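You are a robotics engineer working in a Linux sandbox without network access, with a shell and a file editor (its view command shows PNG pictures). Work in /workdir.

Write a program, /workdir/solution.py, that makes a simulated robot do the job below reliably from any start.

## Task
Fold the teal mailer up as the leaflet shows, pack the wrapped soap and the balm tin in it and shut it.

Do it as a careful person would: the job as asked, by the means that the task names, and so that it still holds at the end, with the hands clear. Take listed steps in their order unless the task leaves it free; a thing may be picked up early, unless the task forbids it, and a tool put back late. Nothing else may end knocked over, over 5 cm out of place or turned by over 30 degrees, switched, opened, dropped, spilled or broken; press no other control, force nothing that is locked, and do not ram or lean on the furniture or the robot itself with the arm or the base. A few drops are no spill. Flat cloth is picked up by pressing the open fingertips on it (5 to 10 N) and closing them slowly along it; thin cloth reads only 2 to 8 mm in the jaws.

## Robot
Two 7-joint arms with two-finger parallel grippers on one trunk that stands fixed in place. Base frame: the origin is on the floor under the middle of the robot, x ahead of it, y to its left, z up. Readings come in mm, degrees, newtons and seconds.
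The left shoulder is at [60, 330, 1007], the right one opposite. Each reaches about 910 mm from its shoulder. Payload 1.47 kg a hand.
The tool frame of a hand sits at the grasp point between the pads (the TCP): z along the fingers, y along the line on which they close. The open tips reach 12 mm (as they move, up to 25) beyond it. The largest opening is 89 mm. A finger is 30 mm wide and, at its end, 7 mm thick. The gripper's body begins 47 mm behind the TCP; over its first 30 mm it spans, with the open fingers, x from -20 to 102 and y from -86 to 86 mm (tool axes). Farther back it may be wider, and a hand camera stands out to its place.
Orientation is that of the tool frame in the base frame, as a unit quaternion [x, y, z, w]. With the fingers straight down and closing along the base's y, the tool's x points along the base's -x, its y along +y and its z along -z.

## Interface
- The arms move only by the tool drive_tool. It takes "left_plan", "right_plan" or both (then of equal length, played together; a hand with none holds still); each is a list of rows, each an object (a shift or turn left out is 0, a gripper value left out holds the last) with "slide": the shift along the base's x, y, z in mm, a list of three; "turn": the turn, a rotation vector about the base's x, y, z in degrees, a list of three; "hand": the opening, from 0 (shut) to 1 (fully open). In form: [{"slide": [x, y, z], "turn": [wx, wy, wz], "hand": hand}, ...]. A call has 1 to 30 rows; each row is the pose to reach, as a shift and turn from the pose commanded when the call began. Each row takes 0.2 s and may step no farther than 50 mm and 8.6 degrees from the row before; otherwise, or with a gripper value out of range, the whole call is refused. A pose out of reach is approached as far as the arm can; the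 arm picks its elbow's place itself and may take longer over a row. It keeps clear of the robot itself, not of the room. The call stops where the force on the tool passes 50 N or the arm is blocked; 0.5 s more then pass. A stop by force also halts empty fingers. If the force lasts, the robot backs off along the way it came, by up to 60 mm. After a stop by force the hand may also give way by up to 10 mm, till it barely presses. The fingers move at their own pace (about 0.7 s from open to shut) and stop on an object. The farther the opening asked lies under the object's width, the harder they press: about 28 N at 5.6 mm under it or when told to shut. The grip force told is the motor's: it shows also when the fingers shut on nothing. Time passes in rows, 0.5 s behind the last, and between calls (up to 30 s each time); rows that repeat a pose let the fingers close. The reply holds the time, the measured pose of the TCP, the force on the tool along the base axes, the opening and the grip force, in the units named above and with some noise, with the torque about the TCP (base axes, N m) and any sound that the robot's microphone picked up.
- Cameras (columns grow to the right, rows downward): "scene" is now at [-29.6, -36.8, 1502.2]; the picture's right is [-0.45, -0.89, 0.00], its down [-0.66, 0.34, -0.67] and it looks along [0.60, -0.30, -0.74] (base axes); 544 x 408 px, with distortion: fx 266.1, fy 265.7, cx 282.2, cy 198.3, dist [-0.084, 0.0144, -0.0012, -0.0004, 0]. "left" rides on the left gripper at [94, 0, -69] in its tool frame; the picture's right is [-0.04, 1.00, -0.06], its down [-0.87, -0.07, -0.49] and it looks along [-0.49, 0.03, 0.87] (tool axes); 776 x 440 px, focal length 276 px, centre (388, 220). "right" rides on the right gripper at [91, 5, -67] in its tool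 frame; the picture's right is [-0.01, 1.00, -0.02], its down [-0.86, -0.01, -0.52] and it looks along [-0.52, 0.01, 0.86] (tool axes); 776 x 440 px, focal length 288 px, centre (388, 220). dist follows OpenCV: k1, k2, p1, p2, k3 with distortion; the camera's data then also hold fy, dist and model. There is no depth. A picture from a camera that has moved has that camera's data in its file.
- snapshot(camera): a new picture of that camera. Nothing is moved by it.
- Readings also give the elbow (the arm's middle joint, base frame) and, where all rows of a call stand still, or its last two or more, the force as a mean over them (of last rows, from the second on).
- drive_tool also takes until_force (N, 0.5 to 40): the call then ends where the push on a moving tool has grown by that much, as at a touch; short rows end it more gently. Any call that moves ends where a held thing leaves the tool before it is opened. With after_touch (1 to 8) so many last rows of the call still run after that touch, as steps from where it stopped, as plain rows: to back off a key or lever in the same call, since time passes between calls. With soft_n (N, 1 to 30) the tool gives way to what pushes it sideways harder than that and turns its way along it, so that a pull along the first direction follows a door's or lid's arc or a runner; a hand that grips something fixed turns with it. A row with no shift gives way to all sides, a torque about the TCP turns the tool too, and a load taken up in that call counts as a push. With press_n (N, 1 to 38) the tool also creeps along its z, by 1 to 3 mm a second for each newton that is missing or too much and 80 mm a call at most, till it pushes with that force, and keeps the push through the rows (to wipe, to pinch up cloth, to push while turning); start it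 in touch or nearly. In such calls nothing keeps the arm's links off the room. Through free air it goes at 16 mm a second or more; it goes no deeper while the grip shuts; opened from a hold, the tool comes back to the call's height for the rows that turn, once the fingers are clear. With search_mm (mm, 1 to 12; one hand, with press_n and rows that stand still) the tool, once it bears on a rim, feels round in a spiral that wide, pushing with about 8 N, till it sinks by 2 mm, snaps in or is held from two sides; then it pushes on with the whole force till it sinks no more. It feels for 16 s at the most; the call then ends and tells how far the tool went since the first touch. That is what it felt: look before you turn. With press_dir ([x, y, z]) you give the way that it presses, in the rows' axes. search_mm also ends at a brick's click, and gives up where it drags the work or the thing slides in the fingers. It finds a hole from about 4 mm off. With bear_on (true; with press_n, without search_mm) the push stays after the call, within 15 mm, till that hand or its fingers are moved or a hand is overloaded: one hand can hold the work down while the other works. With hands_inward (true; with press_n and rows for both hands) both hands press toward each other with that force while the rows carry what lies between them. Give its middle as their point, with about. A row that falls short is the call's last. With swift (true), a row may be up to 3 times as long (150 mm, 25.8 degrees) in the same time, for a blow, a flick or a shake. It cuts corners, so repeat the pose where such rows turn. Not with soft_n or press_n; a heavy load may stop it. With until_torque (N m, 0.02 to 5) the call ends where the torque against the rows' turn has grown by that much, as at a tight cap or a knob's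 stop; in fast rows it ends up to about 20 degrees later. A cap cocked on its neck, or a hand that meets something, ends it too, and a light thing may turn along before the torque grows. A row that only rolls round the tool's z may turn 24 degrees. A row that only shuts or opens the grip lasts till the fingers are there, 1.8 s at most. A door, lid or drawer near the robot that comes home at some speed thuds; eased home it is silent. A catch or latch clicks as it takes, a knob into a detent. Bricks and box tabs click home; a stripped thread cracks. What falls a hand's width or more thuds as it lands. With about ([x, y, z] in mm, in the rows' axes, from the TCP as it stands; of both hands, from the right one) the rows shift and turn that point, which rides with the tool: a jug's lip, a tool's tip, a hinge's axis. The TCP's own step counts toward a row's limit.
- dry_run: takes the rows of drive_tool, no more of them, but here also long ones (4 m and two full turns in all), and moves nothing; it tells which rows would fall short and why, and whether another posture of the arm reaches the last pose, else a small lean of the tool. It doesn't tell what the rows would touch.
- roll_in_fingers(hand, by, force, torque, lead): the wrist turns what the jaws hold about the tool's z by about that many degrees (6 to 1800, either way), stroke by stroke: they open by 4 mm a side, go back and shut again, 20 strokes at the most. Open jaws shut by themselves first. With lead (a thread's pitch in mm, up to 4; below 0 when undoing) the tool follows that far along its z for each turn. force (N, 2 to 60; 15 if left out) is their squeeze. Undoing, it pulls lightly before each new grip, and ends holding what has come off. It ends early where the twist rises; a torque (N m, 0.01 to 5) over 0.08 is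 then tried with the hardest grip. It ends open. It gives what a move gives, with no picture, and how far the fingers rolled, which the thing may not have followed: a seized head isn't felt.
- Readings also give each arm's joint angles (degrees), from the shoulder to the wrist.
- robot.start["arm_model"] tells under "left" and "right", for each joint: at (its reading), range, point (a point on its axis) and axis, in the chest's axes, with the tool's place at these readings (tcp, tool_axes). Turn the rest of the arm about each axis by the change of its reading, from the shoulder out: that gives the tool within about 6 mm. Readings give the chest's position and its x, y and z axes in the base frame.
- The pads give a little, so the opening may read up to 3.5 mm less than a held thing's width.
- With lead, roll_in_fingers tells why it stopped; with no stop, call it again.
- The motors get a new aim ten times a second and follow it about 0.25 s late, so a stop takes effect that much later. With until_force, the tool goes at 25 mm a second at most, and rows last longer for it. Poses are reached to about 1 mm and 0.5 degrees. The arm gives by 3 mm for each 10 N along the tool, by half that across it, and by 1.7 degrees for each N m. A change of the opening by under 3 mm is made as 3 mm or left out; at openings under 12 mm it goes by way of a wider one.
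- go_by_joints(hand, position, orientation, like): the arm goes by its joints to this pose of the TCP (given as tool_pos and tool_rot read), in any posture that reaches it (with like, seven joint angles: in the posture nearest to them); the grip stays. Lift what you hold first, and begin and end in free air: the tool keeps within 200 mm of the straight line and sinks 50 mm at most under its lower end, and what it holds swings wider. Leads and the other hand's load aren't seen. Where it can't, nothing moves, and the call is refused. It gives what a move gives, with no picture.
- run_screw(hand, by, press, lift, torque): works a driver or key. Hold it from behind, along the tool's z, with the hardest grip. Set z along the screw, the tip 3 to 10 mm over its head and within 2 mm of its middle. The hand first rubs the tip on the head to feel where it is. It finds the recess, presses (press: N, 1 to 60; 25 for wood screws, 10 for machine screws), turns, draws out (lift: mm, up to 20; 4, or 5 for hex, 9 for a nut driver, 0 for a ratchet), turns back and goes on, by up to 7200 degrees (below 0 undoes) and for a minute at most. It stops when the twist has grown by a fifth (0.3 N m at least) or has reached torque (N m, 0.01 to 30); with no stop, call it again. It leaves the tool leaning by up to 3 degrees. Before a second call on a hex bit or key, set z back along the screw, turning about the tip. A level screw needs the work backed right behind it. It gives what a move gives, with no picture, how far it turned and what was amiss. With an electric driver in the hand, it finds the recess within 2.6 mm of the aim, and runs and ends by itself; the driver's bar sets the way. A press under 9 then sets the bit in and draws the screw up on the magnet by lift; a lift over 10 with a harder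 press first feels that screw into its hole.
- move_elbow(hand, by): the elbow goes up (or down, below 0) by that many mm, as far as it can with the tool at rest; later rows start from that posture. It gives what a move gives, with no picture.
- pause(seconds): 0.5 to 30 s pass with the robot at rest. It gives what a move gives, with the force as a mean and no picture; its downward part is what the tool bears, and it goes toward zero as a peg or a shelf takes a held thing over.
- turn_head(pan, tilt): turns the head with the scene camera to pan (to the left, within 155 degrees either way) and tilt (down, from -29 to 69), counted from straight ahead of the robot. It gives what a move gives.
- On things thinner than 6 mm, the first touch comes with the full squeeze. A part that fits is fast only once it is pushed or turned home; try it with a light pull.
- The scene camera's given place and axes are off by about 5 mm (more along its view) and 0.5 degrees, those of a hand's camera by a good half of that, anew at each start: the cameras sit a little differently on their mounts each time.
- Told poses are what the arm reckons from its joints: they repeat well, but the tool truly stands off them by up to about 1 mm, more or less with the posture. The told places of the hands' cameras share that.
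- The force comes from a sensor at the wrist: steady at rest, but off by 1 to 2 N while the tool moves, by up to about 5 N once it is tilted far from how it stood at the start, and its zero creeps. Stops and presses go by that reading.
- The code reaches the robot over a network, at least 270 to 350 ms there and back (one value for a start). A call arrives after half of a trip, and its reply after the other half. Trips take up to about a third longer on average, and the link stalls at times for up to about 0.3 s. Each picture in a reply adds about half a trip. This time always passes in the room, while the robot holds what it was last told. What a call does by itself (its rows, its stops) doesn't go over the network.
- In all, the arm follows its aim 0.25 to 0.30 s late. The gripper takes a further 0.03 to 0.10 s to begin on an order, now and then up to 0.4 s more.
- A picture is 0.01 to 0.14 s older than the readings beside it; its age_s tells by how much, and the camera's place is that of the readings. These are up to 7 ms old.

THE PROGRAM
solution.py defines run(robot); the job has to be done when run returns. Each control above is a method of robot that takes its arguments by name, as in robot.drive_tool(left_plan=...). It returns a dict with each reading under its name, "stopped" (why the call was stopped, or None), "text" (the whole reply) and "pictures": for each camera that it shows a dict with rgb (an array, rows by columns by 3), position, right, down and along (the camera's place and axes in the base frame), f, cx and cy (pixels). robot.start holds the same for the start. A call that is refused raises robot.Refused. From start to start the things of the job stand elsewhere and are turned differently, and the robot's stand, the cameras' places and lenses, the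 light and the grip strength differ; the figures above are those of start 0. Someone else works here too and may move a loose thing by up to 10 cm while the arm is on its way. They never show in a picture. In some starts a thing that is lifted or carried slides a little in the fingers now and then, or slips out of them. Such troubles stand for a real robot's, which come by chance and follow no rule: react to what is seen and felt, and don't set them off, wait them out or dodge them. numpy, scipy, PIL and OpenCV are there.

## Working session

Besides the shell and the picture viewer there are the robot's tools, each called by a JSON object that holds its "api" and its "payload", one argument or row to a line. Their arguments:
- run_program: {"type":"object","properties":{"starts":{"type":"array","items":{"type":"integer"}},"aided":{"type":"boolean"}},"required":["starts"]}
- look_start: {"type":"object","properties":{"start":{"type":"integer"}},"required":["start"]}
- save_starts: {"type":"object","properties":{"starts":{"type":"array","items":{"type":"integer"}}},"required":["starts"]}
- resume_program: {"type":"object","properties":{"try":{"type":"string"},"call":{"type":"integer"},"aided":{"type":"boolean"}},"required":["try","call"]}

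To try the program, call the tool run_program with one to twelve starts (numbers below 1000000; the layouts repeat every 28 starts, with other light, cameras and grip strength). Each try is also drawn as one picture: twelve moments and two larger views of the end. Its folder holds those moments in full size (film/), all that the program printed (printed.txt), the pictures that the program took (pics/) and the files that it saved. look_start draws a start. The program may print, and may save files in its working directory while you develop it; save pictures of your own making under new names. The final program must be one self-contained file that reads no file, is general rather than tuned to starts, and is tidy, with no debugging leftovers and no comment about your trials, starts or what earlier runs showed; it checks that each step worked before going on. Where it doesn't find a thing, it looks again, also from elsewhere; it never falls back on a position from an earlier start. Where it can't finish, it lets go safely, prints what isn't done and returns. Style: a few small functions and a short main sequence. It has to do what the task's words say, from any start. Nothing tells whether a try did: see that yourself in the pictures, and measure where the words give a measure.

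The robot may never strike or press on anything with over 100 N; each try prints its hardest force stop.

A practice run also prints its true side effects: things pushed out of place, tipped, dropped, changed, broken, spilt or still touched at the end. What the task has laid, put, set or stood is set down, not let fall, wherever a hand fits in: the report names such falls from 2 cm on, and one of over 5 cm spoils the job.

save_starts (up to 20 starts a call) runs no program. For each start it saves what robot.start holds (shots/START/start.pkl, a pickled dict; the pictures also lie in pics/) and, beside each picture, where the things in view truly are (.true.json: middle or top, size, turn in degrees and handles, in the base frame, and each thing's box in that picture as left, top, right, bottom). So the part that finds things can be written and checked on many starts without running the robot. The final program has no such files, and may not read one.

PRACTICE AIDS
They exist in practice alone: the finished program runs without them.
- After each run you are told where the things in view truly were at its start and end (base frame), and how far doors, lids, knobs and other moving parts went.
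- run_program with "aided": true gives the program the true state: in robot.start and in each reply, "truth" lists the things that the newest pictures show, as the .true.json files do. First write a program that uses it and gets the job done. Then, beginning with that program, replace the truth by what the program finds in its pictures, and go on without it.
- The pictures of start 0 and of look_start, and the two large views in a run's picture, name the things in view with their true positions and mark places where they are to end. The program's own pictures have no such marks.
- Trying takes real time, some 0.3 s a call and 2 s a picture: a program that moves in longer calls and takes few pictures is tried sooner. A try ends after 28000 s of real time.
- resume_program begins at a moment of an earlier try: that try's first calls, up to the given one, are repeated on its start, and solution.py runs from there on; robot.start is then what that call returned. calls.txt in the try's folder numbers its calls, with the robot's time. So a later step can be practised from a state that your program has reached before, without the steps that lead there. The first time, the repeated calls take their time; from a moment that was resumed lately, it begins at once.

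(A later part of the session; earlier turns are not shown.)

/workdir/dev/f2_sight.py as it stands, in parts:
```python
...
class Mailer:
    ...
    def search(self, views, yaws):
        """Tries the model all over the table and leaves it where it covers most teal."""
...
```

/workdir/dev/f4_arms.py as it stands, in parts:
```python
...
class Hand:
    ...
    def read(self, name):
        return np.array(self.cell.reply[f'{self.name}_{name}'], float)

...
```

```bash
cd /workdir && cat dev/f6*.py dev/f9*.py lg.sh ln.sh sub.py
```

```text
# ---------------------------------------------------------------- packing

def hand_outline(pose):
    """Points on the outside of a hand, slab by slab from the fingertips to the wrist."""
    jaw = pose[6] / 2
    slabs = [(-15, 15, jaw + 7, 0), (-15, 15, jaw + 13, 12), (-20, 20, jaw + 34, 55), (78, 105, 25, 78),
             (30, 105, 25, 112), (-37, 37, 50, 105), (-60, 0, 12, 145), (-40, 40, 40, 200), (-45, 45, 45, 300)]
    points = [grid(np.linspace(x0, x1, 5), np.linspace(-y, y, 7), -behind) for x0, x1, y, behind in slabs]
    return pose[:3] + np.reshape(points, (-1, 3)) @ tool_pose(pose)[1].T


def clearance(cell, pose, name):
    """How far a hand that takes this item keeps from tall things, from the box and from the other item."""
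    def from_block(places, half_size):
        return np.linalg.norm((np.abs(places) - half_size).clip(0), axis=1).min()

    points = hand_outline(pose)
    local = cell.mailer.local(points)
    return min(cell.table.room(points).min(), from_block(local, (95, 58, 62)), from_block(local - (0, 55, 0), (132, 5, 222)),
               *[2 * from_block((points - item.centre) @ turn(0, 0, item.heading or 0), (item.length / 2, item.width / 2, 2))
                 for other, item in cell.table.goods.items() if other != name])


def best_pose(hand, name, poses, room=14, pull=0):
    """Of these poses at an item, the reachable one that leaves most room for least lean, or None."""
    gaps = np.array([clearance(hand.cell, pose, name) for pose in poses])
    costs = [0.4 * np.hypot(*pose[4:6]) + 0.02 * abs(pose[3] - hand.bearing(pose[:3]) - 90) for pose in poses]
    for index in np.argsort(costs - gaps.clip(0, 30)):
        pose = poses[index]
        ends = [pose + np.r_[by * unit(pose[4:6]), up, 0, 0, 0, 0] for by in {0, pull} for up in (0, 160)]
        if gaps[index] > room and all(map(hand.chain.at_ease, ends)):
            return pose
    return None


def grasps(hand, item):
    """The ways to grip an item across its width, leaning towards the camera."""
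    headings = np.arange(0, 360, 20) if item.heading is None else item.heading + np.array([0, 180])
    return np.array([(*item.centre[:2], hand.cell.mailer['z'] + 2 + 15 * sin(lean), camera,
                      lean * cos(camera), lean * sin(camera), item.width + 16)
                     for camera in wrapped(headings, hand.bearing(item.centre)) for lean in (9, 20)])


def best_grasp(hand, name):
    return best_pose(hand, name, grasps(hand, hand.cell.table.goods[name]))


def in_box(cell, name):
    return (np.abs(cell.mailer.local(cell.table.goods[name].centre)[:2]) < (70, 40)).all()


def follow_item(hand, name):
    """Notes where the hand's camera sees an item. Glare may hide its label, but bare wood means that it is gone."""
    cell, view = hand.cell, hand.cell.view(hand.name)
    patch = cell.table.goods[name].centre + grid((-5, 0, 5), (-5, 0, 5), 0)
    gone = view.at(view.layers, cell.mailer.state, patch)[..., 1].mean() > 0.5
    return name in cell.table.spot_goods([view], cell.mailer) or not gone


def seen_in_box(hand, name):
    cell = hand.cell
    for x in (0, 45, -45):
        hand.travel(hand.at(x, -5, 135, FORWARD, opening=WIDEST), 135)
        if name in cell.table.spot_goods([cell.view(hand.name)], cell.mailer):
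            return in_box(cell, name)
    return False


def search_item(hand, name):
    """Looks for an item from beside the box, turning the hand's camera round till it is seen."""
    cell = hand.cell
    for camera in (None, 90, 30, 150, 210, FORWARD):
        hand.park(camera)
        if name in cell.table.spot_goods(cell.look(), cell.mailer):
            return
    raise Failed(f'the {name} is not to be seen')


def come_down(hand, name, pose, heights):
    """Goes to just above a pose at an item in stages, looking at each whether it still lies there."""
    if pose is None:
        raise Failed(f'no room for the hand at the {name}')
    goods = hand.cell.table.goods
    hand.park(pose[3] - hand.bearing(pose[:3]) + hand.bearing(hand.pose[:3]) - hand.cell.mailer['yaw'])
    hand.travel(raised(pose, 160), 160)
    for height in heights:
        before = goods[name]
        seen = follow_item(hand, name)
        shift = goods[name].centre - before.centre
        turned = 0 if before.heading is None else wrapped(goods[name].heading - before.heading, period=180)
        if not seen or np.linalg.norm(shift) > 15 or abs(turned) > 15:
            raise Failed(f'the {name} is not where it was')
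        pose = pose + np.r_[shift, turned, 0, 0, 0]
        hand.go(raised(pose, height), raised(pose, height))
    return pose


def draw_out(hand, name):
    """Drags an item that can't be gripped where it lies to where it can, with the fingertips on its top."""
    table = hand.cell.table
    item = table.goods[name]

    def helps(shift):
        moved = item._replace(centre=item.centre + shift)
        return table.inside(moved.centre).min() > 45 and best_pose(hand, name, grasps(hand, moved), room=24) is not None

    for distance in (50, 90, 130):
        ways = [way for way in range(0, 360, 20) if helps(turn(0, 0, way) @ (distance, 0, 0))]
        pose = best_pose(hand, name, [
            np.r_[item.centre, wrapped(way + across, hand.bearing(item.centre)), lean * cos(way), lean * sin(way), 0]
            for way, across, lean in itertools.product(ways, (90, -90), (10, 20, 30, 40))], pull=distance + 15)
        if pose is not None:
            break
    pose = come_down(hand, name, pose, (70, 22))
    if hand.touch(30, force=2):
        pull = np.r_[(distance + 15) * unit(pose[4:6]), np.zeros(5)]
        hand.go(*[hand.pose] * 4, hand.pose + pull, step=6, press_n=5, press_dir=DOWN)
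    hand.rise(160)


def make_room(cell):
    """Slides the box away from goods that lie close beside it."""
    hand = cell.hands[LEFT]
    cell.hands[RIGHT].park(FORWARD)
    hold_wall(hand, -33, 42)
    shift_box(cell, *hand.at(55, 20, 0, FORWARD)[:2], cell.mailer['yaw'])
    let_go(hand)
    hand.travel(hand.at(230, -20, 200, FORWARD), 165)
    cell.look()


def pick_up(hand, name):
    goods = hand.cell.table.goods
    pose = come_down(hand, name, best_grasp(hand, name), (70, 24, 22))
    if hand.go(pose, step=3, until_force=6) and hand.pose[2] > pose[2] + 4:
        raise Failed(f'a finger landed on the {name}')
    hand.holding = name
    if abs(hand.grip(goods[name].width - 14) - goods[name].width) > 9:
        raise Failed(f'the {name} is not between the fingers')


def carry(hand):
    """Brings what the hand holds to the side of the box, low over the table where there is room for that."""
    start = raised(hand.pose, 45)
    for x in (175, 215, 255, 295):
        way = np.linspace(start, hand.at(x, -30, 50, 250, opening=start[6]), 20)
        if hand.chain.at_ease(way[-1]) and min(clearance(hand.cell, pose, hand.holding) for pose in way[3:]) > 24:
            hand.go(start, start, way[-1])
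            hand.park(FORWARD, 50)
            hand.rise(100)
            return
    hand.rise(160)
    hand.park(FORWARD)


def set_down(hand, end):
    """Lays what the hand holds into one end of the box, clear of where the wing and the tuck flap go."""
    width, lean, nod = hand.read('opening'), 11 + 4 * end, min(np.hypot(*hand.pose[4:6]), 13)
    x, z = 64 + 3.5 * end - width / 2, hand.tips()[2] + THICK + width / 2 * sin(lean)

    def at(inward, y, height):
        return hand.at(end * (x - inward), y, height, FORWARD, (-end * lean, -nod), hand.pose[6])

    carry(hand)
    hand.go(at(14, -10, 100), at(12, 0, 75), step=20)
    hand.sync()
    felt = hand.go(at(0, 4, z + 9), step=4, until_force=8) or hand.touch(22)
    if not felt or hand.tips()[2] > z + 12:
        hand.rise(100)
        hand.go(hand.at(180, -20, 100, FORWARD, (0, -nod), hand.pose[6]))
        raise Failed(f'the {hand.holding} does not reach the floor of the box')
    hand.holding = None
    hand.grip(width + 7)
    hand.go(at(14, 0, 80), at(14, -10, 100), step=15)


def pack(cell, name, end):
    hand, other = cell.hands[RIGHT], cell.hands[LEFT]
    clear_hands(cell)
    other.park(FORWARD)
    other.travel(other.at(250, -20, 200, FORWARD), 165)
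    search_item(hand, name)
    if in_box(cell, name):
        return True
    if best_grasp(hand, name) is None and np.linalg.norm(cell.mailer.local(cell.table.goods[name].centre)) < 220:
        make_room(cell)
    if best_grasp(hand, name) is None:
        draw_out(hand, name)
        search_item(hand, name)
    pick_up(hand, name)
    set_down(hand, end)
    return seen_in_box(hand, name)


# ---------------------------------------------------------------- shutting the lid

def on_lid(lid, tuck, along):
    """The Y and z of a point that lies so far along the tuck flap, for these angles of the two creases."""
    return np.array([HALF_WIDTH - LID * sin(lid) - along * sin(lid + tuck),
                     WALL + THICK / 2 + LID * cos(lid) + along * cos(lid + tuck)])


def fold_wing(cell, side):
    """Pushes a wing of the upright lid well past square, so that it stays turned in."""
    holder, worker = cell.hands[-side], cell.hands[side]

    def at(x, y, z=103):
        return worker.at(x, y, z, 250, (15, -8))

    clear_hands(cell)
    worker.park(250)
    cell.look()
    hold_wall(holder, -33, 42)
    cell.look()
    worker.go(at(170, 0, 120), at(170, 95), at(120, 92))
    worker.sync()
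    way = [at(124, 38), at(110, 15), at(90, 0), at(75, 1), at(65, 5), at(59, 9)]
    if worker.go(at(124, 60), *way, step=5, until_force=10):  # the lid has come along: let it spring back
        cell.wait(3)
        worker.go(at(110, -5), at(145, 10), at(135, 38), step=15)
        worker.sync()
        worker.go(*way, step=5, until_force=12)
    cell.wait(6)
    worker.go(at(75, 0), at(110, -15), at(130, -15, 130), step=15)
    worker.park()
    cell.look((('wing', side), (78, 45, 5)))
    return cell.mailer['wing', side] > 60


def fold_tuck(cell, side):
    """Presses on the tuck flap's edge: the lid leans on its wings, and the flap folds under."""
    hand = cell.hands[side]

    def at(lid, tuck, along, ahead=0):
        return hand.at(15, *on_lid(lid, tuck, along) - (ahead, 0), FORWARD)

    clear_hands(cell)
    hand.park(FORWARD)
    cell.look()
    start = cell.mailer['lid']
    hand.travel(at(start, 0, TUCK + 10), 232)
    free = hand.force()[2]
    hand.touch(17)
    hand.go(*[at(lid, 0, 51) for lid in np.linspace(start, 26, 12)], *[at(26, tuck, 51) for tuck in range(5, 61, 5)])
    hand.go(*[at(lid, tuck, 36, 15) for lid, tuck in ((24, 80), (22, 95), (20, 110), (18, 120), (16, 130))], step=3)
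    cell.wait(5)
    resisted = 1.5 < hand.force()[2] - free < 8
    hand.go(*[at(18, tuck, 38, 15) for tuck in range(120, 59, -15)], *[hand.at(x, -50, 190, FORWARD) for x in (15, 150)])
    for each in cell.hands.values():
        each.park(OUTWARD)
    cell.look(('lid', (12,)), ('tuck', (72, 40, 5)))
    if resisted:
        cell.mailer.expect('tuck', 73, 3)
    return cell.mailer['tuck'] > 55


def lower_lid(cell):
    """Squeezes both wings in, near their roots, and draws the lid down by them till they are inside."""
    hands = cell.hands.values()

    def at(hand, lid, x):
        return hand.at(x + 15, HALF_WIDTH - 6 - 85 * sin(lid), 59 + 85 * cos(lid), -8, (4, 0))

    for hand in hands:
        hand.park(OUTWARD)
    cell.look()
    start = cell.mailer['lid']
    cell.drive({hand: [at(hand, start, 125), at(hand, start, 95)] for hand in hands})
    cell.drive({hand: [at(hand, start, 82.5)] for hand in hands}, step=2)
    angles = [start] * 4 + list(np.linspace(start, 85, 22))
    cell.drive({hand: [at(hand, lid, 82.5) for lid in angles] for hand in hands}, press_n=10, hands_inward=True,
               about=((cell.hands[LEFT].pose - cell.hands[RIGHT].pose)[:3] / 2).tolist())
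    cell.wait(6)
    cell.drive({hand: [hand.pose + at(hand, 0, 28) - at(hand, 0, 0)] for hand in hands}, step=3)
    for hand in hands:
        hand.sync()
        hand.park()
    cell.look(('lid', (45, 28, 12)))
    return cell.mailer['lid'] > 37


def tuck_in(cell, side):
    """One fingertip pushes the lid down while the other steers the tuck flap in behind the front wall."""
    hand = cell.hands[side]

    def at(rear, front, z):
        opening = (rear - front) / cos(10)
        return hand.at(0, (rear + front) / 2, z - opening / 2 * sin(10), OUTWARD, (0, -10), opening)

    hand.travel(at(11, -76, 178), 175)
    hand.go(at(11, -76, 125))
    hand.go(at(11, -76, 95), at(13, -58, 92), at(15, -41, 88), at(15, -41, 82), at(15, -44, 73), step=2)
    hand.go(*[at(15, -64, 78)] * 2, at(11, -72, 178))
    hand.park()
    cell.look(('lid', (73, 45, 25)), ('tuck', (102, 75)))
    return cell.mailer['lid'] > 58


def press_shut(cell, side):
    hand = cell.hands[side]
    way = [hand.at(0, *on_lid(lid, 0, -12) + (7, 2), OUTWARD) for lid in (56, 65, 75, 82, 92)]
    hand.travel(way[0], 130)
    hand.go(*way, step=3, until_force=10)
    hand.stay(15, press_n=12, press_dir=DOWN, bear_on=True)
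    home = hand.tips()[2] < 63
    cell.wait(8)
    hand.park()
    cell.wait(3)
    cell.look(('lid', (90, 75, 50)), ('tuck', (90, 60)))
    return home and cell.mailer['lid'] > 84


# ================================================================ DEV ONLY
import pickle, sys, traceback, base64, zlib
LOG = open('log.txt', 'w'); TRUTH = {}; FRESH = set(); CALLS = [0]; CELL = [None]
def log(*a, show=False):
    s = ' '.join(str(x) for x in a).replace(', ', ','); LOG.write(s + '\n'); LOG.flush()
    if show: print(s)
def r1(v, n=1): return (np.round(v, n) + 0.0).tolist() if n else np.round(v).astype(int).tolist()
def note(r):
    FRESH.clear(); tr = r.get('truth') or []
    for t in (tr.get('things', []) if isinstance(tr, dict) else tr): TRUTH[t['name']] = t; FRESH.add(t['name'])
SAID = {}
def angles(every=False):
    ab = lambda n: ''.join(w[0] for w in n.split()[2:])
    if every: return ' '.join(f"{ab(n)}={t['now']:.0f}" for n, t in sorted(TRUTH.items()) if 'now' in t and n.startswith('teal') and abs(t['now']) > 2)
    new = {n: TRUTH[n]['now'] for n in sorted(FRESH) if 'now' in TRUTH[n] and n.startswith('teal') and abs(TRUTH[n]['now'] - SAID.get(n, 0)) >= 2}
    SAID.update(new); return ' '.join(f'{ab(n)}={v:.0f}' for n, v in new.items())
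TN = {'front': 'front wall', 'back': 'back wall', 'lid': 'lid', 'tuck': 'tuck flap', 'outer': 'outer wall', 'top': 'wall top', 'inner': 'inner wall', 'wing': 'lid wing'}
def wrong():
    m = CELL[0].mailer; out = []
    for k in PANELS:
        n = 'teal mailer ' + (TN.get(k, k) if isinstance(k, str) else HAND[k[1]] + ' ' + TN.get(k[0], k[0]))
        if n in FRESH and abs(TRUTH[n]['now'] - m[k]) > 7: out.append(f"{''.join(w[0] for w in n.split()[2:])}:{m[k]:.0f}/{TRUTH[n]['now']:.0f}")
    return ' '.join(out)
def off():
    if 'teal mailer' not in FRESH: return ''
    t = TRUTH['teal mailer']; m = CELL[0].mailer
    return f"D{r1(m.local(np.array(t['centre']) - (0, 0, 1.5)), 0)} {wrapped(t['yaw'] - m['yaw']):.0f}" + (f" t{t['tilt']:.0f}" if t['tilt'] else '')
class Spy:
    def __init__(s, robot): s.r = robot; s.start = robot.start; s.Refused = robot.Refused; note(robot.start)
    def __getattr__(s, name):
        def call(**kw):
            r = getattr(s.r, name)(**kw); CALLS[0] += 1; note(r); c = CELL[0]
            if name == 'snapshot' or c is None: return r
            c.reply = r
            fs = [f for f in traceback.extract_stack() if f.name not in ('call', 'drive', 'go', 'stay', 'wait')]
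            where = '/'.join(f'{f.name}:{f.lineno}' if i else f.name for i, f in enumerate(fs[-2:]))
            odd = [l for l in r['text'].split('\n') if not l.startswith(('left_', 'right_', 'chest', 'head', 'clock', 'left joints', 'right joints', 'stops so far', 'hardest press')) and 'changed by as much' not in l and 'push stays' not in l] + [l for l in r['text'].split('\n') if l.startswith('heard')]
            hs = [h for h in c.hands.values() if h.name + '_plan' in kw or kw.get('hand') == h.name]
            log(f"#{CALLS[0]} {r['clock']:.0f}s {where}", *[f"{h.name[0]}{r1(h.tips())} F{r1(h.force())} o{h.read('opening'):.0f} q{r1(h.read('joint angles'), 0)}" for h in hs], *[f'H{r1(h.force(), 0)}' for h in c.hands.values() if h.holding and h not in hs or name == 'pause' and np.linalg.norm(h.force()) > 1.5], angles(), off())
            if odd and 'went by' not in odd[0]: log(f'  !#{CALLS[0]} {where}', ' | '.join(dict.fromkeys(odd))[:170], show=not odd[0].startswith('heard: click') and not ('left the tool' in odd[0] and where.startswith(('slide', 'raise_back', 'checked/tuck_in'))))
            return r
        return call
_look = Cell.look
def look(self, *creases):
    pickle.dump((self.mailer.state, self.mailer.spread, creases, {h.name: h.holding for h in self.hands.values()}), open(f'look{CALLS[0]:03d}.pkl', 'wb'))
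    n = CALLS[0]
    try:
        views = None; views = _look(self, *creases); return views
    finally:
        m = self.mailer
        log(f'  look{n}', r1([m['x'], m['y'], m['z'], m['yaw']]), wrong(), f'c{m.conflict(views):.2f}' if views else 'LOST', '|', angles(bool(creases) and creases[0][1] == (45, 25, 90)), off())
Cell.look = look
_view = Cell.view
def view(self, camera):
    old = set(FRESH) if camera != 'scene' else set(); v = _view(self, camera); FRESH.update(old); return v
Cell.view = view
def run(robot):
    spy = Spy(robot); first = 0
    if SAVED:
        S = pickle.loads(zlib.decompress(base64.b64decode(SAVED))); first = S['index']; CALLS[0] = S['calls']
        spy.start = {**S['start'], **spy.pause(seconds=0.5)}
    cell = CELL[0] = Cell(spy)
    if SAVED:
        cell.mailer.state, cell.mailer.spread = S['mailer']; cell.lift = S['lift']; cell.lead = S.get('lead'); cell.station = S.get('station') or station_near(cell.mailer.origin, cell.shoulders)
        cell.table.__dict__.update(S['table']); t = cell.table; t.big = cKDTree(t.spots[ndimage.binary_opening(~t.bare & (t.inside(t.spots).min(0) > 20), np.ones((27, 27)))][:, :2]); cell.table.goods = {n: Item(*i) for n, i in S['goods'].items()}
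        for k, h in cell.hands.items(): h.pose, h.holding = S['hands'][k]
    if SAVED and not any(h.holding for h in cell.hands.values()): cell.look()
    if 'experiment' in globals() and not experiment(cell): return
    for i, (what, step, *arguments) in enumerate(steps(cell)):
        if i < first: continue
        pickle.dump(dict(index=i, calls=CALLS[0], start={k: spy.start[k] for k in ('arm_model', 'chest position')}, mailer=(cell.mailer.state, cell.mailer.spread), lift=cell.lift, lead=cell.lead, station=cell.station,
                         table={k: v for k, v in cell.table.__dict__.items() if k not in ('spots', 'goods', 'big')}, goods={n: tuple(v) for n, v in cell.table.goods.items()},
                         hands={k: (h.pose, h.holding) for k, h in cell.hands.items()}), open(f'step{i}.pkl', 'wb'))
        if i >= LAST: break
        log(f'== {i} {what} call {CALLS[0]}')
        def checked(*a):
            ok = step(*a)
            if not ok: log(f'CHECK FAILED {i} {what} #{CALLS[0]}', angles(True), off(), show=True)
            return ok
        checked.__name__ = f'{i} {step.__name__}'
        if STRICT:
            try: ok = checked(cell, *arguments)
            except (Failed, robot.Refused) as e: log(f'FAILED {i} {what} #{CALLS[0]}', str(e)[:150], show=True); ok = False
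        else: ok = attempt(cell, checked, *arguments)
        if not ok: break
    else: i = 'ALL'
    log('END', i, f'#{CALLS[0]}', angles(True), off(), show=True)
#!/bin/bash
# lg.sh RUN [from-step] [q]
for d in /workdir/runs/$1*; do echo $(basename $d); if [ -n "$2" ]; then sed -n "/^== $2 /,\$p" $d/log.txt; else cat $d/log.txt; fi | if [ -z "$3" ]; then sed 's/ q\[[^]]*\]//g'; else cat; fi | sed 's/ [0-9]*s [a-z_]*\// /' | grep -v -e '^#[0-9]* travel:' -e '^#[0-9]* rise:' -e '^#[0-9]* swing:6' | cut -c1-175; done
#!/bin/bash
# ln.sh RUN FROM TO [q]
python3 - "$@" <<'P'
import sys,re,glob
r,a,b=sys.argv[1:4]; n=0
for l in open(glob.glob(f'/workdir/runs/{r}/log.txt')[0]):
    m=re.match(r'#(\d+)',l)
    if m: n=int(m.group(1))
    if int(a)<=n<=int(b):
        l=re.sub(r' \d+s [a-z_]*/',' ',l.rstrip())
        if len(sys.argv)<5:
            l=re.sub(r' q\[[^]]*\]','',l)
            if re.match(r'#\d+ (travel|rise|swing:6)',l): continue
        print(l[:170])
P
def sub(f,a,b):
    f='/workdir/dev/'+f; import glob; f=glob.glob(f+'*')[0]
    s=open(f).read(); assert s.count(a)==1,(f,a,s.count(a)); open(f,'w').write(s.replace(a,b))
```

```bash
cd /workdir && cat dev/f1*.py dev/f2*.py; ls runs | tail -40
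```

```text
"""Folds the teal mailer, packs the soap and the balm tin in it and shuts it.

Lengths are in mm, angles in degrees. The mailer's own frame has its origin on the table under the
middle of the floor panel, X along the long side, Y towards the lid and z up. A side, or the hand
that works on it, is RIGHT (+1) or LEFT (-1); moves are written for the right one and mirrored.
"""
import itertools
import re
from collections import namedtuple
from contextlib import suppress
from functools import partial

import cv2
import numpy as np
from scipy import ndimage, sparse
from scipy.sparse.csgraph import dijkstra
from scipy.spatial import cKDTree
from scipy.spatial.transform import Rotation

RIGHT, LEFT = 1, -1
HAND = {RIGHT: 'right', LEFT: 'left'}


class Failed(Exception):
    """A step could not be done."""


def cos(angle):
    return np.cos(np.radians(angle))


def sin(angle):
    return np.sin(np.radians(angle))


def heading(vectors):
    return np.degrees(np.arctan2(vectors[..., 1], vectors[..., 0]))


def wrapped(angle, near=0, period=360):
    return near + (angle - near + period / 2) % period - period / 2


def turn(x, y, z):
    """The matrix of a rotation vector."""
    return cv2.Rodrigues(np.radians([x, y, z]))[0]


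def unit(vectors):
    return vectors / (np.linalg.norm(vectors, axis=-1, keepdims=True) + 1e-9)


def grid(xs, ys, z):
    """A table of points at one height: x runs down its rows, y along them."""
    return np.stack(np.meshgrid(xs, ys, [z], indexing='ij'), -1)[:, :, 0].astype(float)


# ---------------------------------------------------------------- the card

THICK = 3.0
HALF_LENGTH, HALF_WIDTH, WALL, LID, TUCK = 93.0, 56.5, 58.8, 108.7, 53.0


def mirrored(half):
    return half + [(-x, y) for x, y in half[::-1]]


def die_cut():
    """For each panel: its parent, the way out from its crease, the crease's place and its outline."""
    panels = {
        'floor': (None, (0, 1), 0, mirrored([(93, -56.5), (93, 56.5)])),
        'front': ('floor', (0, -1), 56.5, mirrored([(4, -104.5), (9, -108.5), (11, -114.7), (90, -114.7), (90, -56.5)])),
        'back': ('floor', (0, 1), 56.5, mirrored([(90, 56.5), (90, 115.3)])),
        'lid': ('back', (0, 1), 115.3, mirrored([(82, 115.3), (82, 224)])),
        'tuck': ('lid', (0, 1), 224, mirrored([(77, 224), (77, 257), (74.3, 267), (67, 274.3), (57, 277)])),
    }
    for side in HAND:
        for name, parent, crease, outline in [
            ('front ear', 'front', 90, [(90, -60), (141.5, -60), (141.5, -97), (116, -111.5), (90, -112)]),
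            ('back ear', 'back', 90, [(90, 60), (141.5, 60), (141.5, 97), (116, 111.5), (90, 112)]),
            ('outer', 'floor', 93, [(93, -57.5), (151.5, -57.5), (151.5, 57.5), (93, 57.5)]),
            ('top', ('outer', side), 151.5, [(151.5, -55), (158.5, -55), (158.5, 55), (151.5, 55)]),
            ('inner', ('top', side), 158.5, [(158.5, -53), (215, -50), (215, 50), (158.5, 53)]),
            ('wing', 'lid', 82, [(82, 118), (89, 118.7), (99, 123), (111, 133), (121, 146), (132, 164), (132, 200), (82, 216)]),
        ]:
            panels[name, side] = (parent, (side, 0), crease, [(side * x, y) for x, y in outline])
    return panels


PANELS = die_cut()


def panel_chart():
    """A picture of the flat card, two cells to the mm, that holds the number of each panel."""
    chart = np.full((1200, 1200), 255, np.uint8)
    for number, (*_, outline) in enumerate(PANELS.values()):
        cv2.fillPoly(chart, [np.round((np.array(outline) + 300) * 2).astype(np.int32)], number)
    return chart


CHART = panel_chart()


def panel_at(points):
    cells = np.clip((points[..., :2] + 300) * 2 + 0.5, 0, 1199).astype(int)
    return CHART[cells[..., 1], cells[..., 0]]


def rim_samples(spacing=4):
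    """Points along the outlines of the panels: the panel, the place, and the way out of the panel."""
    numbers, points, outward = [], [], []
    for number, (*_, outline) in enumerate(PANELS.values()):
        corners = np.c_[outline, np.zeros(len(outline))]
        for a, b in zip(corners, np.roll(corners, -1, 0)):
            out = unit(np.cross(b - a, (0, 0, 1)))
            out *= -1 if panel_at((a + b) / 2 + 1.5 * out) == number else 1
            count = max(1, round(np.linalg.norm(b - a) / spacing))
            numbers += [number] * count
            points += [a + (b - a) * (i + 0.5) / count for i in range(count)]
            outward += [out] * count
    return np.array(numbers), np.array(points), np.array(outward)


def face_samples(spacing=16):
    """Points spread over the faces of the panels: the panel and the place."""
    line = np.arange(-280, 281, spacing)
    points = grid(line, line, THICK / 2).reshape(-1, 3)
    points = points[panel_at(points) < len(PANELS)]
    return panel_at(points), points


RIM, FACE = rim_samples(), face_samples()


def panel_frames(state):
    """The turns and shifts that take each panel from the flat card to its place in the room."""
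    frames = {None: (turn(0, 0, state['yaw']), np.array([state['x'], state['y'], state['z']]))}
    for name, (parent, (out_x, out_y), crease, _) in PANELS.items():
        angle = state.get(name, 0)
        fold = turn(angle * out_y, -angle * out_x, 0)
        hinge = np.array([out_x * crease, out_y * crease, THICK / 2])
        rotation, shift = frames[parent]
        frames[name] = rotation @ fold, shift + rotation @ (hinge - fold @ hinge)
    return [np.array([frames[name][part] for name in PANELS]) for part in (0, 1)]


def placed(frames, numbers, points):
    return np.einsum('nij,nj->ni', frames[0][numbers], points) + frames[1][numbers]


# ---------------------------------------------------------------- seeing the mailer

class View:
    """One picture, sorted into teal card and table top, with the data of its camera."""

    def __init__(self, camera, picture):
        self.camera, self.picture = camera, picture
        self.rgb = cv2.GaussianBlur(picture['rgb'].astype(np.float32), (0, 0), 0.8) + 4
        red, green, blue = cv2.split(self.rgb)
        self.hue = np.log(np.dstack([green / red, blue / red]))
        teal = (self.hue[..., 0] > 0.3) & (green > 22)
        wood = (self.hue[..., 0] < 0.05) & (self.hue[..., 1] < -0.22) & (red > 35)
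        self.wood_hue = np.median(self.hue[wood], 0) if wood.any() else np.zeros(2, np.float32)
        tealness = green - red * np.exp(self.wood_hue[0])
        self.layers = np.dstack([teal, wood, tealness]).astype(np.float32)

    def frame(self, state):
        """The turn and shift from the room to the camera, corrected for how it sits on its mount."""
        error = [state[self.camera, i] for i in range(6)]
        rotation = turn(*error[3:]) @ np.array([self.picture[axis] for axis in ('right', 'down', 'along')])
        return rotation, error[:3] - rotation @ self.picture['position']

    def panels(self, state):
        """The frames of the panels as the camera has them."""
        rotation, shift = self.frame(state)
        turns, shifts = panel_frames(state)
        return rotation @ turns, shifts @ rotation.T + shift

    def sample(self, image, points):
        """What an image of this view holds at a table of points given in the camera's frame."""
        depth = np.maximum(points[..., 2], 1e-3)
        x, y = np.clip(points[..., 0] / depth, -3, 3), np.clip(points[..., 1] / depth, -3, 3)
        k1, k2, p1, p2, k3 = self.picture.get('dist', [0] * 5)
        r2 = np.minimum(x * x + y * y, 2.5)
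        gain = 1 + r2 * (k1 + r2 * (k2 + r2 * k3))
        column = (x * gain + 2 * p1 * x * y + p2 * (r2 + 2 * x * x)) * self.picture['f']
        row = (y * gain + 2 * p2 * x * y + p1 * (r2 + 2 * y * y)) * self.picture.get('fy', self.picture['f'])
        return cv2.remap(image, np.float32(column + self.picture['cx'] - 0.5),
                         np.float32(row + self.picture['cy'] - 0.5), cv2.INTER_LINEAR)

    def at(self, image, state, points):
        """The same for points given in the room's frame."""
        rotation, shift = self.frame(state)
        return self.sample(image, points @ rotation.T + shift)

    def votes(self):
        """A fan of rays over the picture, with +1 for each that shows card and -1 for table."""
        rays = grid(np.arange(-1.4, 1.4, 0.012), np.arange(-0.8, 0.8, 0.012), 1)
        teal, wood, _ = cv2.split(self.sample(self.layers, rays))
        return rays[teal + wood > 0.5], (teal - wood)[teal + wood > 0.5]


def near_faces(frames):
    """The camera's place in each panel's frame, and the height of the face that it sees."""
    eyes = -np.einsum('nji,nj->ni', *frames)
    return eyes, THICK * (eyes[:, 2] > THICK / 2)


def hits_card(frames, rays):
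    """Which of these rays from the camera meet the card."""
    hit = np.zeros(len(rays), bool)
    for number, (rotation, eye, face) in enumerate(zip(frames[0], *near_faces(frames))):
        ways = rays @ rotation
        reach = (face - eye[2]) / (ways[:, 2] + 1e-9)
        hit |= (reach > 0) & (panel_at(eye + reach[:, None] * ways) == number)
    return hit


def silhouette(view, frames):
    """The rim points that the camera sees against the table, with a step of one pixel outwards."""
    numbers, flat, outward = RIM
    flat = flat + np.outer(near_faces(frames)[1][numbers], (0, 0, 1))
    points = placed(frames, numbers, flat)
    out = placed(frames, numbers, flat + outward) - points
    across = unit(np.cross(points, np.cross(out, frames[0][numbers][:, :, 2])))
    steps = across * (np.sign((across * out).sum(1)) * points[:, 2] / view.picture['f'])[:, None]
    keep = points[:, 2] > 25
    for beyond in (1, 4):
        keep &= ~hits_card(frames, points + beyond * unit(steps))
    return numbers[keep], flat[keep], points[keep], steps[keep]


def match_rim(view, state, reach):
    """Pairs points of the expected silhouette with the teal-to-wood edge found within reach (mm)."""
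    numbers, flat, points, steps = silhouette(view, view.panels(state))
    if not len(points):
        return numbers, flat, points, steps
    strides = steps * np.maximum(1, reach / 10 / np.linalg.norm(steps, axis=1))[:, None]
    offsets = np.arange(-13, 14)
    teal, wood, tealness = cv2.split(view.sample(view.layers, points[:, None] + offsets[:, None] * strides[:, None]))
    fall = tealness[:, :-2] - tealness[:, 2:]
    distance = np.abs(offsets[3:-3]) * np.linalg.norm(strides, axis=1)[:, None]
    near = (distance <= reach) | (np.abs(offsets[3:-3]) <= 2)
    score = fall[:, 2:-2] * (teal[:, :-6] > 0.5) * (wood[:, 6:] > 0.5) * near / (1 + distance / reach)
    rows, best = np.arange(len(points)), score.argmax(1)
    weights = np.maximum(np.stack([fall[rows, best + i] for i in range(5)], 1), 1e-6) ** 2
    edges = points + (offsets[best + 3] + weights @ np.arange(-2, 3) / weights.sum(1))[:, None] * strides
    found = score[rows, best] > 0
    return numbers[found], flat[found], edges[found], steps[found]


class Mailer:
    """What is known of the mailer's place and folds and of the cameras' errors, as a Kalman filter."""

    def __init__(self):
        doubts = {'x': 100, 'y': 100, 'z': 15, 'yaw': 30, **{name: 0.01 for name in PANELS if name != 'floor'}}
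        for camera, size in (('scene', 1), ('left', 0.6), ('right', 0.6)):
            doubts.update({(camera, i): size * (5 if i < 3 else 0.5) for i in range(6)})
        self.names = list(doubts)
        self.state = dict.fromkeys(self.names, 0.0)
        self.state['z'] = 740.0
        self.spread = np.diag(np.square(list(doubts.values())))

    def __getitem__(self, name):
        return self.state[name]

    @property
    def origin(self):
        return np.array([self['x'], self['y'], self['z']])

    def local(self, points):
        """Points of the room in the mailer's frame."""
        return (points - self.origin) @ turn(0, 0, self['yaw'])

    def doubt(self, name):
        index = self.names.index(name)
        return np.sqrt(self.spread[index, index])

    def expect(self, name, value, doubt):
        """Replaces what is known of one quantity."""
        index = self.names.index(name)
        self.state[name] = value
        self.spread[index, :] = self.spread[:, index] = 0
        self.spread[index, index] = doubt ** 2

    def measure(self, name, value, doubt):
        """Takes in a direct measurement of one quantity."""
        index = self.names.index(name)
        gain = self.spread[index] / (self.spread[index, index] + doubt ** 2)
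        self.state = dict(zip(self.names, list(self.state.values()) + gain * (value - self[name])))
        self.spread = self.spread - np.outer(gain, self.spread[index])

    def misses(self, view, pairs, state):
        """How far the rim lies from the edges found for it, in units of their noise."""
        numbers, flat, edges, steps = pairs
        points = placed(view.panels(state), numbers, flat)
        across = unit(steps - unit(edges) * (steps * unit(edges)).sum(1)[:, None])
        return (points * across).sum(1) / np.hypot(0.5, 0.4 * np.linalg.norm(steps, axis=1))

    def fit(self, views, reaches=(24, 24, 12, 12, 6, 6, 3, 3, 3)):
        """Fits the model's silhouette to the views, and tells whether it matches them."""
        prior, information = np.array(list(self.state.values())), np.linalg.inv(self.spread)
        free = [index for index, name in enumerate(self.names) if self.doubt(name) > 0.02]
        for reach in reaches:
            values = np.array(list(self.state.values()))
            normal, pull = information.copy(), information @ (prior - values)
            for view in views:
                pairs = match_rim(view, self.state, reach)
                misses = self.misses(view, pairs, self.state)
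                slopes = np.zeros((len(misses), len(values)))
                for index in free:
                    nudged = {**self.state, self.names[index]: values[index] + 0.01}
                    slopes[:, index] = (self.misses(view, pairs, nudged) - misses) / 0.01
                weights = 0.15 / (1 + (misses / (0.6 * reach)) ** 2) ** 2
                normal += slopes.T @ (weights[:, None] * slopes)
                pull -= slopes.T @ (weights * misses)
            self.state = dict(zip(self.names, values + np.linalg.solve(normal, pull)))
        self.spread = np.linalg.inv(normal)
        return self.conflict(views) < 0.35

    def conflict(self, views):
        """The share of the silhouette that has table just inside it or card just outside it."""
        right = wrong = 0
        for view in views:
            frames = view.panels(self.state)
            *_, points, steps = silhouette(view, frames)
            if len(points):
                steps = unit(steps) * np.maximum(4, 2 * np.linalg.norm(steps, axis=1))[:, None]
                inside, outside = view.sample(view.layers, np.stack([points - steps, points + steps])) > 0.5
                right += (inside[:, 0] & outside[:, 1]).sum()
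                wrong += (inside[:, 1] & hits_card(frames, points - 2 * steps)
                          | outside[:, 0] & ~hits_card(frames, points + 2 * steps)).sum()
        return (wrong + 10) / (right + wrong + 10)

    def cover(self, views, yaw, shifts):
        """For each shift of the model, how much of its faces is seen as teal rather than as table."""
        points = placed(panel_frames({**self.state, 'yaw': yaw}), *FACE) + shifts[:, None]
        return sum(view.at(view.layers, self.state, points).mean(1) @ (1, -2, 0) for view in views)

    def search(self, views, yaws):
        """Tries the model all over the table and leaves it where it covers most teal."""
        spots = grid(np.arange(200, 900, 16), np.arange(-700, 500, 16), self['z'])
        seen = sum(view.at(view.layers, self.state, spots) for view in views)
        shifts = spots[seen[..., 0] > seen[..., 1]] - self.origin
        if not len(shifts):
            return
        covers = np.array([self.cover(views, yaw, shifts) for yaw in yaws])
        yaw, spot = np.unravel_index(covers.argmax(), covers.shape)
        for name, value in zip(('x', 'y', 'yaw'), (*(self.origin + shifts[spot])[:2], yaws[yaw])):
            self.expect(name, value, 20)

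    def gauge(self, views, name, angles):
        """Takes for one crease the angle that explains the views best; the first, if they don't tell."""
        scores = np.zeros(len(angles))
        for view in views:
            rays, votes = view.votes()
            for i, angle in enumerate(angles):
                scores[i] += votes[hits_card(view.panels({**self.state, name: angle}), rays)].sum()
        scores[0] += 8
        self.expect(name, angles[scores.argmax()], 8)
085_start42
085_start44
085_start46
085_start48
085_start50
085_start51
085_start55
086_start31
086_start35
086_start38
086_start40
086_start41
086_start43
086_start51
086_start54
087_start29
087_start30
087_start39
087_start43
087_start45
087_start47
087_start49
087_start52
088_start29
088_start32
088_start34
088_start36
088_start39
088_start53
089_start101
089_start102
089_start103
089_start104
089_start105
089_start106
089_start107
089_start108
089_start109
089_start110
090_start106
```

```bash
cd /workdir && python3 - <<'P'
import glob,re
for d in sorted(glob.glob('runs/08[3-8]_*')):
    try: L=open(d+'/log.txt').read().split('\n')
    except: continue
    st={}
    n=0
    for i,l in enumerate(L):
        if 'hold_upright' in l and 'touch' in l and n==0:
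            n=1
            before=' '.join(f'{k}={st.get(k)}' for k in ('bw','fw','lbe','lfe','rbe','rfe'))
            tail=[x for x in L[i:i+4] if 'hold_upright' in x and not x.startswith('  !')]
            def short(x):
                m=re.search(r'([lr]\[[^]]*\]) F(\[[^]]*\]) o(\d+) q\[[^]]*\](.*)',x)
                return f"z{m.group(1).split(',')[2][:-1]} F{m.group(2)} o{m.group(3)} "+' '.join(re.findall(r'\b[bf]w=\d+',m.group(4)))
            print(d[5:],tail[0].split()[3][0],before,'|',' | '.join(map(short,tail)))
        for k,v in re.findall(r'\b([a-z]+)=(-?\d+)',l): st[k]=v
P
cat runs/090_start106/printed.txt | head -30; cat dev/peek.py
```

```text
083_start0 l bw=70 fw=76 lbe=77 lfe=80 rbe=73 rfe=76 | z58.4 F[-0.8,-0.8,1.1] o50 fw=74 | z45.4 F[-0.2,-1.2,8.5] o14 bw=87 fw=89 | z47.1 F[-0.7,-0.1,3.5] o21 bw=85 fw=86
083_start13 l bw=72 fw=76 lbe=79 lfe=79 rbe=75 rfe=77 | z58.9 F[0.5,-0.4,0.9] o50  | z46.2 F[1.3,-1.8,9.8] o12 bw=90 fw=91 | z46.6 F[0.7,0.0,4.4] o19 
083_start21 r bw=74 fw=77 lbe=77 lfe=79 rbe=74 rfe=77 | z58.3 F[0.6,0.3,1.3] o50  | z44.8 F[0.4,0.1,7.9] o14 bw=88 fw=91 | z46.4 F[0.6,0.0,3.4] o22 fw=88
083_start25 l bw=75 fw=77 lbe=79 lfe=78 rbe=74 rfe=80 | z58.6 F[-0.7,-1.7,0.4] o50  | z44.5 F[-0.9,-1.3,6.9] o14 bw=89 fw=90 | z46.6 F[-0.1,-1.4,2.3] o20 bw=87 fw=86
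083_start4 l bw=75 fw=76 lbe=77 lfe=80 rbe=75 rfe=76 | z58.5 F[0.3,-0.2,0.9] o50  | z46.0 F[1.3,-1.1,11.8] o13 bw=92 fw=91 | z47.7 F[-0.5,-0.4,4.6] o21 bw=89 fw=88
083_start6 l bw=73 fw=76 lbe=77 lfe=81 rbe=74 rfe=77 | z57.7 F[0.5,0.8,-0.2] o50  | z45.1 F[1.1,0.2,7.4] o13 bw=91 fw=90 | z47.3 F[0.4,0.9,2.8] o22 bw=88 fw=87
084_start1 l bw=73 fw=75 lbe=78 lfe=79 rbe=73 rfe=79 | z59.7 F[-0.3,-1.2,1.6] o50  | z46.9 F[0.8,-3.1,12.2] o12 bw=90 fw=92 | z47.6 F[-0.4,-1.1,5.5] o21 fw=90
084_start21 r bw=74 fw=75 lbe=77 lfe=79 rbe=74 rfe=77 | z58.2 F[0.5,0.0,1.2] o50  | z45.9 F[0.8,-0.6,8.9] o14 bw=90 fw=90 | z47.2 F[0.4,0.1,3.6] o22 fw=87
084_start27 r bw=74 fw=77 lbe=77 lfe=80 rbe=73 rfe=79 | z58.3 F[0.0,-0.6,1.1] o50  | z46.8 F[-0.2,-0.4,10.0] o13 bw=89 fw=92 | z47.4 F[-0.2,-0.6,3.9] o22 
084_start5 l bw=76 fw=79 lbe=77 lfe=79 rbe=74 rfe=79 | z58.8 F[0.0,-0.5,0.9] o50  | z47.6 F[0.7,-2.2,11.6] o13 bw=91 fw=88 | z48.5 F[-0.7,-0.2,5.4] o21 
084_start6 l bw=74 fw=76 lbe=77 lfe=79 rbe=74 rfe=79 | z57.5 F[0.3,0.9,-0.6] o50  | z45.7 F[0.7,-0.1,7.8] o10 bw=91 fw=88 | z47.1 F[0.6,0.9,2.9] o19 fw=85
084_start7 l bw=74 fw=75 lbe=77 lfe=80 rbe=74 rfe=78 | z58.4 F[0.5,-0.1,1.1] o50  | z46.3 F[2.1,-1.9,11.1] o13 bw=91 fw=90 | z47.7 F[0.3,0.0,4.7] o21 fw=87
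084_start8 l bw=74 fw=76 lbe=77 lfe=78 rbe=74 rfe=79 | z57.6 F[-0.7,-0.5,0.8] o50  | z46.1 F[0.3,-2.2,9.2] o12 bw=90 fw=87 | z48.0 F[-0.7,-0.2,4.3] o22 bw=88 fw=84
084_start9 l bw=73 fw=75 lbe=78 lfe=79 rbe=74 rfe=79 | z58.6 F[-0.2,-0.3,0.9] o50  | z46.2 F[0.1,-2.2,10.5] o10 bw=91 fw=88 | z47.8 F[0.1,-0.7,4.7] o20 bw=89 fw=85
085_start38 l bw=75 fw=76 lbe=77 lfe=80 rbe=74 rfe=79 | z58.3 F[-0.6,-1.5,0.6] o50 bw=73 | z46.0 F[-0.4,-2.2,9.5] o12 bw=90 fw=92 | z48.4 F[-0.4,-1.4,5.4] o22 bw=87 fw=88
085_start39 l bw=74 fw=76 lbe=77 lfe=80 rbe=73 rfe=79 | z58.5 F[-0.4,-0.2,0.3] o50  | z43.6 F[-0.8,-1.1,8.5] o14 bw=90 fw=92 | z46.1 F[-0.3,-0.3,3.2] o21 bw=88 fw=88
085_start40 l bw=74 fw=76 lbe=75 lfe=80 rbe=73 rfe=79 | z58.2 F[-0.2,0.6,1.5] o50  | z46.2 F[0.4,-0.6,10.3] o14 bw=90 fw=92 | z47.6 F[-0.3,0.1,4.1] o21 fw=90
085_start42 l bw=73 fw=75 lbe=76 lfe=80 rbe=74 rfe=77 | z58.7 F[-0.5,-0.6,1.3] o50  | z46.2 F[-0.3,-2.0,10.6] o14 bw=89 fw=90 | z48.6 F[-0.9,-0.5,5.5] o19 bw=86 fw=86
085_start44 l bw=73 fw=77 lbe=77 lfe=80 rbe=74 rfe=77 | z58.5 F[-0.2,-0.6,1.2] o50  | z46.3 F[0.4,-2.1,10.4] o13 bw=90 fw=90 | z48.1 F[-0.4,-0.4,4.4] o21 bw=88 fw=88
085_start46 l bw=74 fw=76 lbe=76 lfe=80 rbe=74 rfe=79 | z58.4 F[-0.1,-0.6,-0.2] o50  | z46.4 F[0.6,-2.6,8.6] o12 bw=90 fw=90 | z47.8 F[-0.4,-0.9,3.4] o21 fw=87
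085_start48 l bw=73 fw=75 lbe=78 lfe=80 rbe=74 rfe=77 | z57.5 F[0.1,0.1,0.7] o50  | z45.5 F[0.4,-1.1,7.7] o11 bw=91 fw=91 | z46.7 F[0.0,-0.3,3.3] o20 bw=88 fw=88
085_start50 l bw=73 fw=77 lbe=77 lfe=78 rbe=75 rfe=79 | z57.0 F[0.4,0.0,1.2] o50  | z45.0 F[0.6,-0.5,9.0] o12 bw=90 fw=88 | z46.5 F[0.8,0.2,3.8] o19 fw=86
085_start51 l bw=73 fw=76 lbe=77 lfe=79 rbe=76 rfe=77 | z58.0 F[0.3,0.2,1.2] o50  | z46.6 F[-0.4,-0.6,10.1] o12 bw=89 fw=84 | z48.3 F[0.1,0.8,5.1] o19 bw=87 fw=82
085_start55 r bw=73 fw=76 lbe=78 lfe=78 rbe=73 rfe=79 | z57.9 F[-0.2,0.1,1.3] o50  | z46.1 F[0.1,-1.0,10.1] o14 bw=90 fw=92 | z47.3 F[-0.6,0.3,4.0] o21 fw=90
086_start31 r bw=72 fw=76 lbe=77 lfe=79 rbe=74 rfe=77 | z58.8 F[0.6,-0.4,2.1] o50  | z46.5 F[0.2,-1.6,11.4] o11 bw=90 fw=90 | z47.2 F[-0.1,-0.3,4.9] o20 
086_start35 l bw=71 fw=74 lbe=78 lfe=82 rbe=72 rfe=79 | z59.5 F[0.3,-0.3,0.8] o50  | z45.6 F[0.8,-1.2,10.3] o12 bw=90 fw=92 | z47.6 F[-0.7,-0.3,4.1] o21 bw=88 fw=89
086_start38 l bw=73 fw=77 lbe=77 lfe=79 rbe=75 rfe=79 | z57.9 F[-0.2,-1.3,1.2] o50  | z45.6 F[0.1,-2.1,10.2] o13 bw=90 fw=89 | z47.3 F[-1.0,-1.1,4.7] o21 fw=87
086_start40 l bw=75 fw=77 lbe=76 lfe=80 rbe=74 rfe=79 | z58.1 F[0.0,-0.5,1.6] o50  | z46.2 F[1.1,-1.7,9.5] o14 bw=91 fw=91 | z48.6 F[0.0,-0.2,5.0] o22 bw=88 fw=87
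086_start41 l bw=72 fw=75 lbe=77 lfe=79 rbe=73 rfe=76 | z57.5 F[-0.6,-0.8,0.9] o50  | z45.1 F[0.3,-1.3,8.2] o13 bw=89 fw=87 | z46.8 F[-0.2,-0.8,3.5] o21 bw=87 fw=84
086_start43 l bw=74 fw=76 lbe=77 lfe=79 rbe=75 rfe=78 | z58.3 F[0.8,-1.1,0.6] o50 fw=74 | z42.8 F[0.6,-1.0,5.4] o13 bw=89 fw=90 | z46.1 F[0.8,-0.6,2.6] o20 bw=86 fw=86
086_start51 l bw=70 fw=74 lbe=76 lfe=79 rbe=73 rfe=76 | z58.4 F[0.0,0.6,1.3] o50  | z46.9 F[0.6,-1.6,11.6] o12 bw=87 fw=86 | z48.1 F[-0.4,0.3,5.0] o20 fw=84
086_start54 l bw=73 fw=75 lbe=76 lfe=79 rbe=74 rfe=76 | z58.1 F[0.8,-0.3,1.1] o50  | z45.9 F[1.6,-2.4,10.4] o12 bw=91 fw=90 | z47.3 F[0.3,-0.6,4.3] o19 fw=87
087_start29 l bw=75 fw=77 lbe=77 lfe=80 rbe=74 rfe=79 | z58.1 F[-0.4,-0.1,1.5] o50  | z47.0 F[1.1,-1.8,10.2] o12 bw=88 fw=87 | z49.3 F[-0.3,-0.1,5.2] o22 bw=86 fw=84
087_start30 l bw=73 fw=75 lbe=77 lfe=78 rbe=74 rfe=79 | z58.3 F[0.5,0.2,1.6] o50  | z46.6 F[1.2,-1.3,9.5] o13 bw=91 fw=91 | z48.1 F[0.6,0.2,5.1] o21 bw=89 fw=88
087_start39 l bw=72 fw=74 lbe=78 lfe=80 rbe=74 rfe=76 | z58.7 F[-0.1,-0.4,1.2] o50  | z45.8 F[0.1,-1.5,10.0] o11 bw=91 fw=92 | z46.8 F[-1.1,-0.3,4.5] o20 fw=90
087_start43 l bw=70 fw=75 lbe=76 lfe=79 rbe=73 rfe=79 | z59.1 F[0.5,-0.8,0.8] o50  | z45.9 F[1.2,-2.5,9.8] o13 bw=90 fw=91 | z47.3 F[0.8,-0.9,4.2] o21 fw=89
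087_start45 l bw=73 fw=77 lbe=79 lfe=79 rbe=74 rfe=76 | z59.1 F[0.5,-0.6,1.7] o50  | z47.2 F[1.5,-1.6,11.5] o13 bw=91 fw=89 | z47.9 F[0.7,-0.6,5.5] o21 fw=87
087_start47 l bw=73 fw=74 lbe=77 lfe=80 rbe=73 rfe=76 | z58.7 F[0.1,-0.2,0.8] o50  | z46.1 F[0.7,-1.7,9.1] o11 bw=91 fw=92 | z48.2 F[0.2,-0.4,4.6] o22 bw=88 fw=89
087_start49 r bw=75 fw=77 lbe=76 lfe=79 rbe=73 rfe=79 | z57.8 F[-0.1,-0.2,1.4] o50 bw=73 | z45.8 F[-0.9,0.1,8.4] o11 bw=90 fw=90 | z46.9 F[-0.1,-0.1,3.8] o19 fw=88
087_start52 l bw=75 fw=76 lbe=77 lfe=80 rbe=74 rfe=80 | z58.4 F[0.1,-0.3,1.0] o50  | z46.8 F[1.3,-2.0,10.1] o13 bw=91 fw=89 | z48.2 F[-0.7,-0.4,5.3] o20 fw=86
088_start29 l bw=73 fw=76 lbe=77 lfe=79 rbe=74 rfe=76 | z58.2 F[-0.6,0.1,1.3] o50  | z45.3 F[-0.1,-1.8,9.5] o11 bw=91 fw=91 | z47.5 F[-0.8,0.0,4.2] o19 bw=88 fw=88
088_start32 l bw=72 fw=77 lbe=77 lfe=79 rbe=73 rfe=78 | z59.0 F[0.4,-0.1,0.6] o50  | z45.7 F[1.2,-2.0,11.4] o12 bw=91 fw=92 | z47.8 F[0.7,0.0,4.1] o21 bw=89 fw=89
088_start34 l bw=73 fw=76 lbe=77 lfe=78 rbe=73 rfe=78 | z58.4 F[0.1,0.1,1.6] o50  | z46.2 F[1.1,-1.5,9.9] o12 bw=91 fw=92 | z48.3 F[0.1,-0.2,5.0] o22 bw=88 fw=89
088_start36 l bw=72 fw=78 lbe=78 lfe=78 rbe=74 rfe=76 | z57.5 F[1.1,-0.9,0.7] o50 fw=76 | z45.6 F[1.4,-1.0,8.2] o13 bw=90 fw=88 | z47.4 F[0.9,-0.3,3.2] o21 fw=86
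088_start39 l bw=73 fw=74 lbe=77 lfe=79 rbe=74 rfe=76 | z58.7 F[0.2,-0.3,0.8] o50  | z45.8 F[0.5,-2.1,10.8] o13 bw=91 fw=92 | z47.3 F[-0.6,-0.7,5.0] o22 fw=90
088_start53 l bw=74 fw=77 lbe=77 lfe=80 rbe=74 rfe=79 | z58.9 F[-0.1,-0.7,0.2] o50  | z46.2 F[0.1,-1.3,9.9] o12 bw=91 fw=92 | z47.3 F[-0.5,-0.6,4.1] o20 fw=90
bw=68 fw=90 lbe=74 lfe=87 liw=1 llw=0 low=49 lwt=1 rbe=92 rfe=90 riw=105 row=90 rwt=26
{'name': 'teal mailer', 'centre': [494.0, -64.0, 751.0], 'size': [186.0, 113.0, 3.0], 'yaw': -96.0, 'tilt': 0, 'foot_top_z': [749.0, 752.0]}
left_tool_pos [506.2, 22.3, 819.9]
left_ft_force [1.3, -0.3, 2.8]
left_opening 21.7
left_joint angles [33.5, 24.4, 1.2, 110.3, -1.1, 45.4, 118.9]
right_tool_pos [478.4, -140.9, 818.3]
right_ft_force [-8.4, -0.2, 29.7]
right_opening 36.4
right_joint angles [17.6, 9.5, 6.9, 133.9, -4.1, 32.8, -146.7]
None
def run(robot):
    T = {}
    for cam in ('scene', 'left', 'right'):
        r = robot.snapshot(camera=cam); tr = r.get('truth') or []
        for t in (tr.get('things', []) if isinstance(tr, dict) else tr): T[t['name']] = t
    print(' '.join(f"{''.join(w[0] for w in n.split()[2:])}={t['now']:.0f}" for n, t in sorted(T.items()) if 'now' in t and n.startswith('teal')))
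    print(T.get('teal mailer'))
    s = robot.start
    for k in s:
        if k.endswith(('tool_pos', 'ft_force', 'opening', 'angles')): print(k, s[k])
    print(s['stopped'])
```

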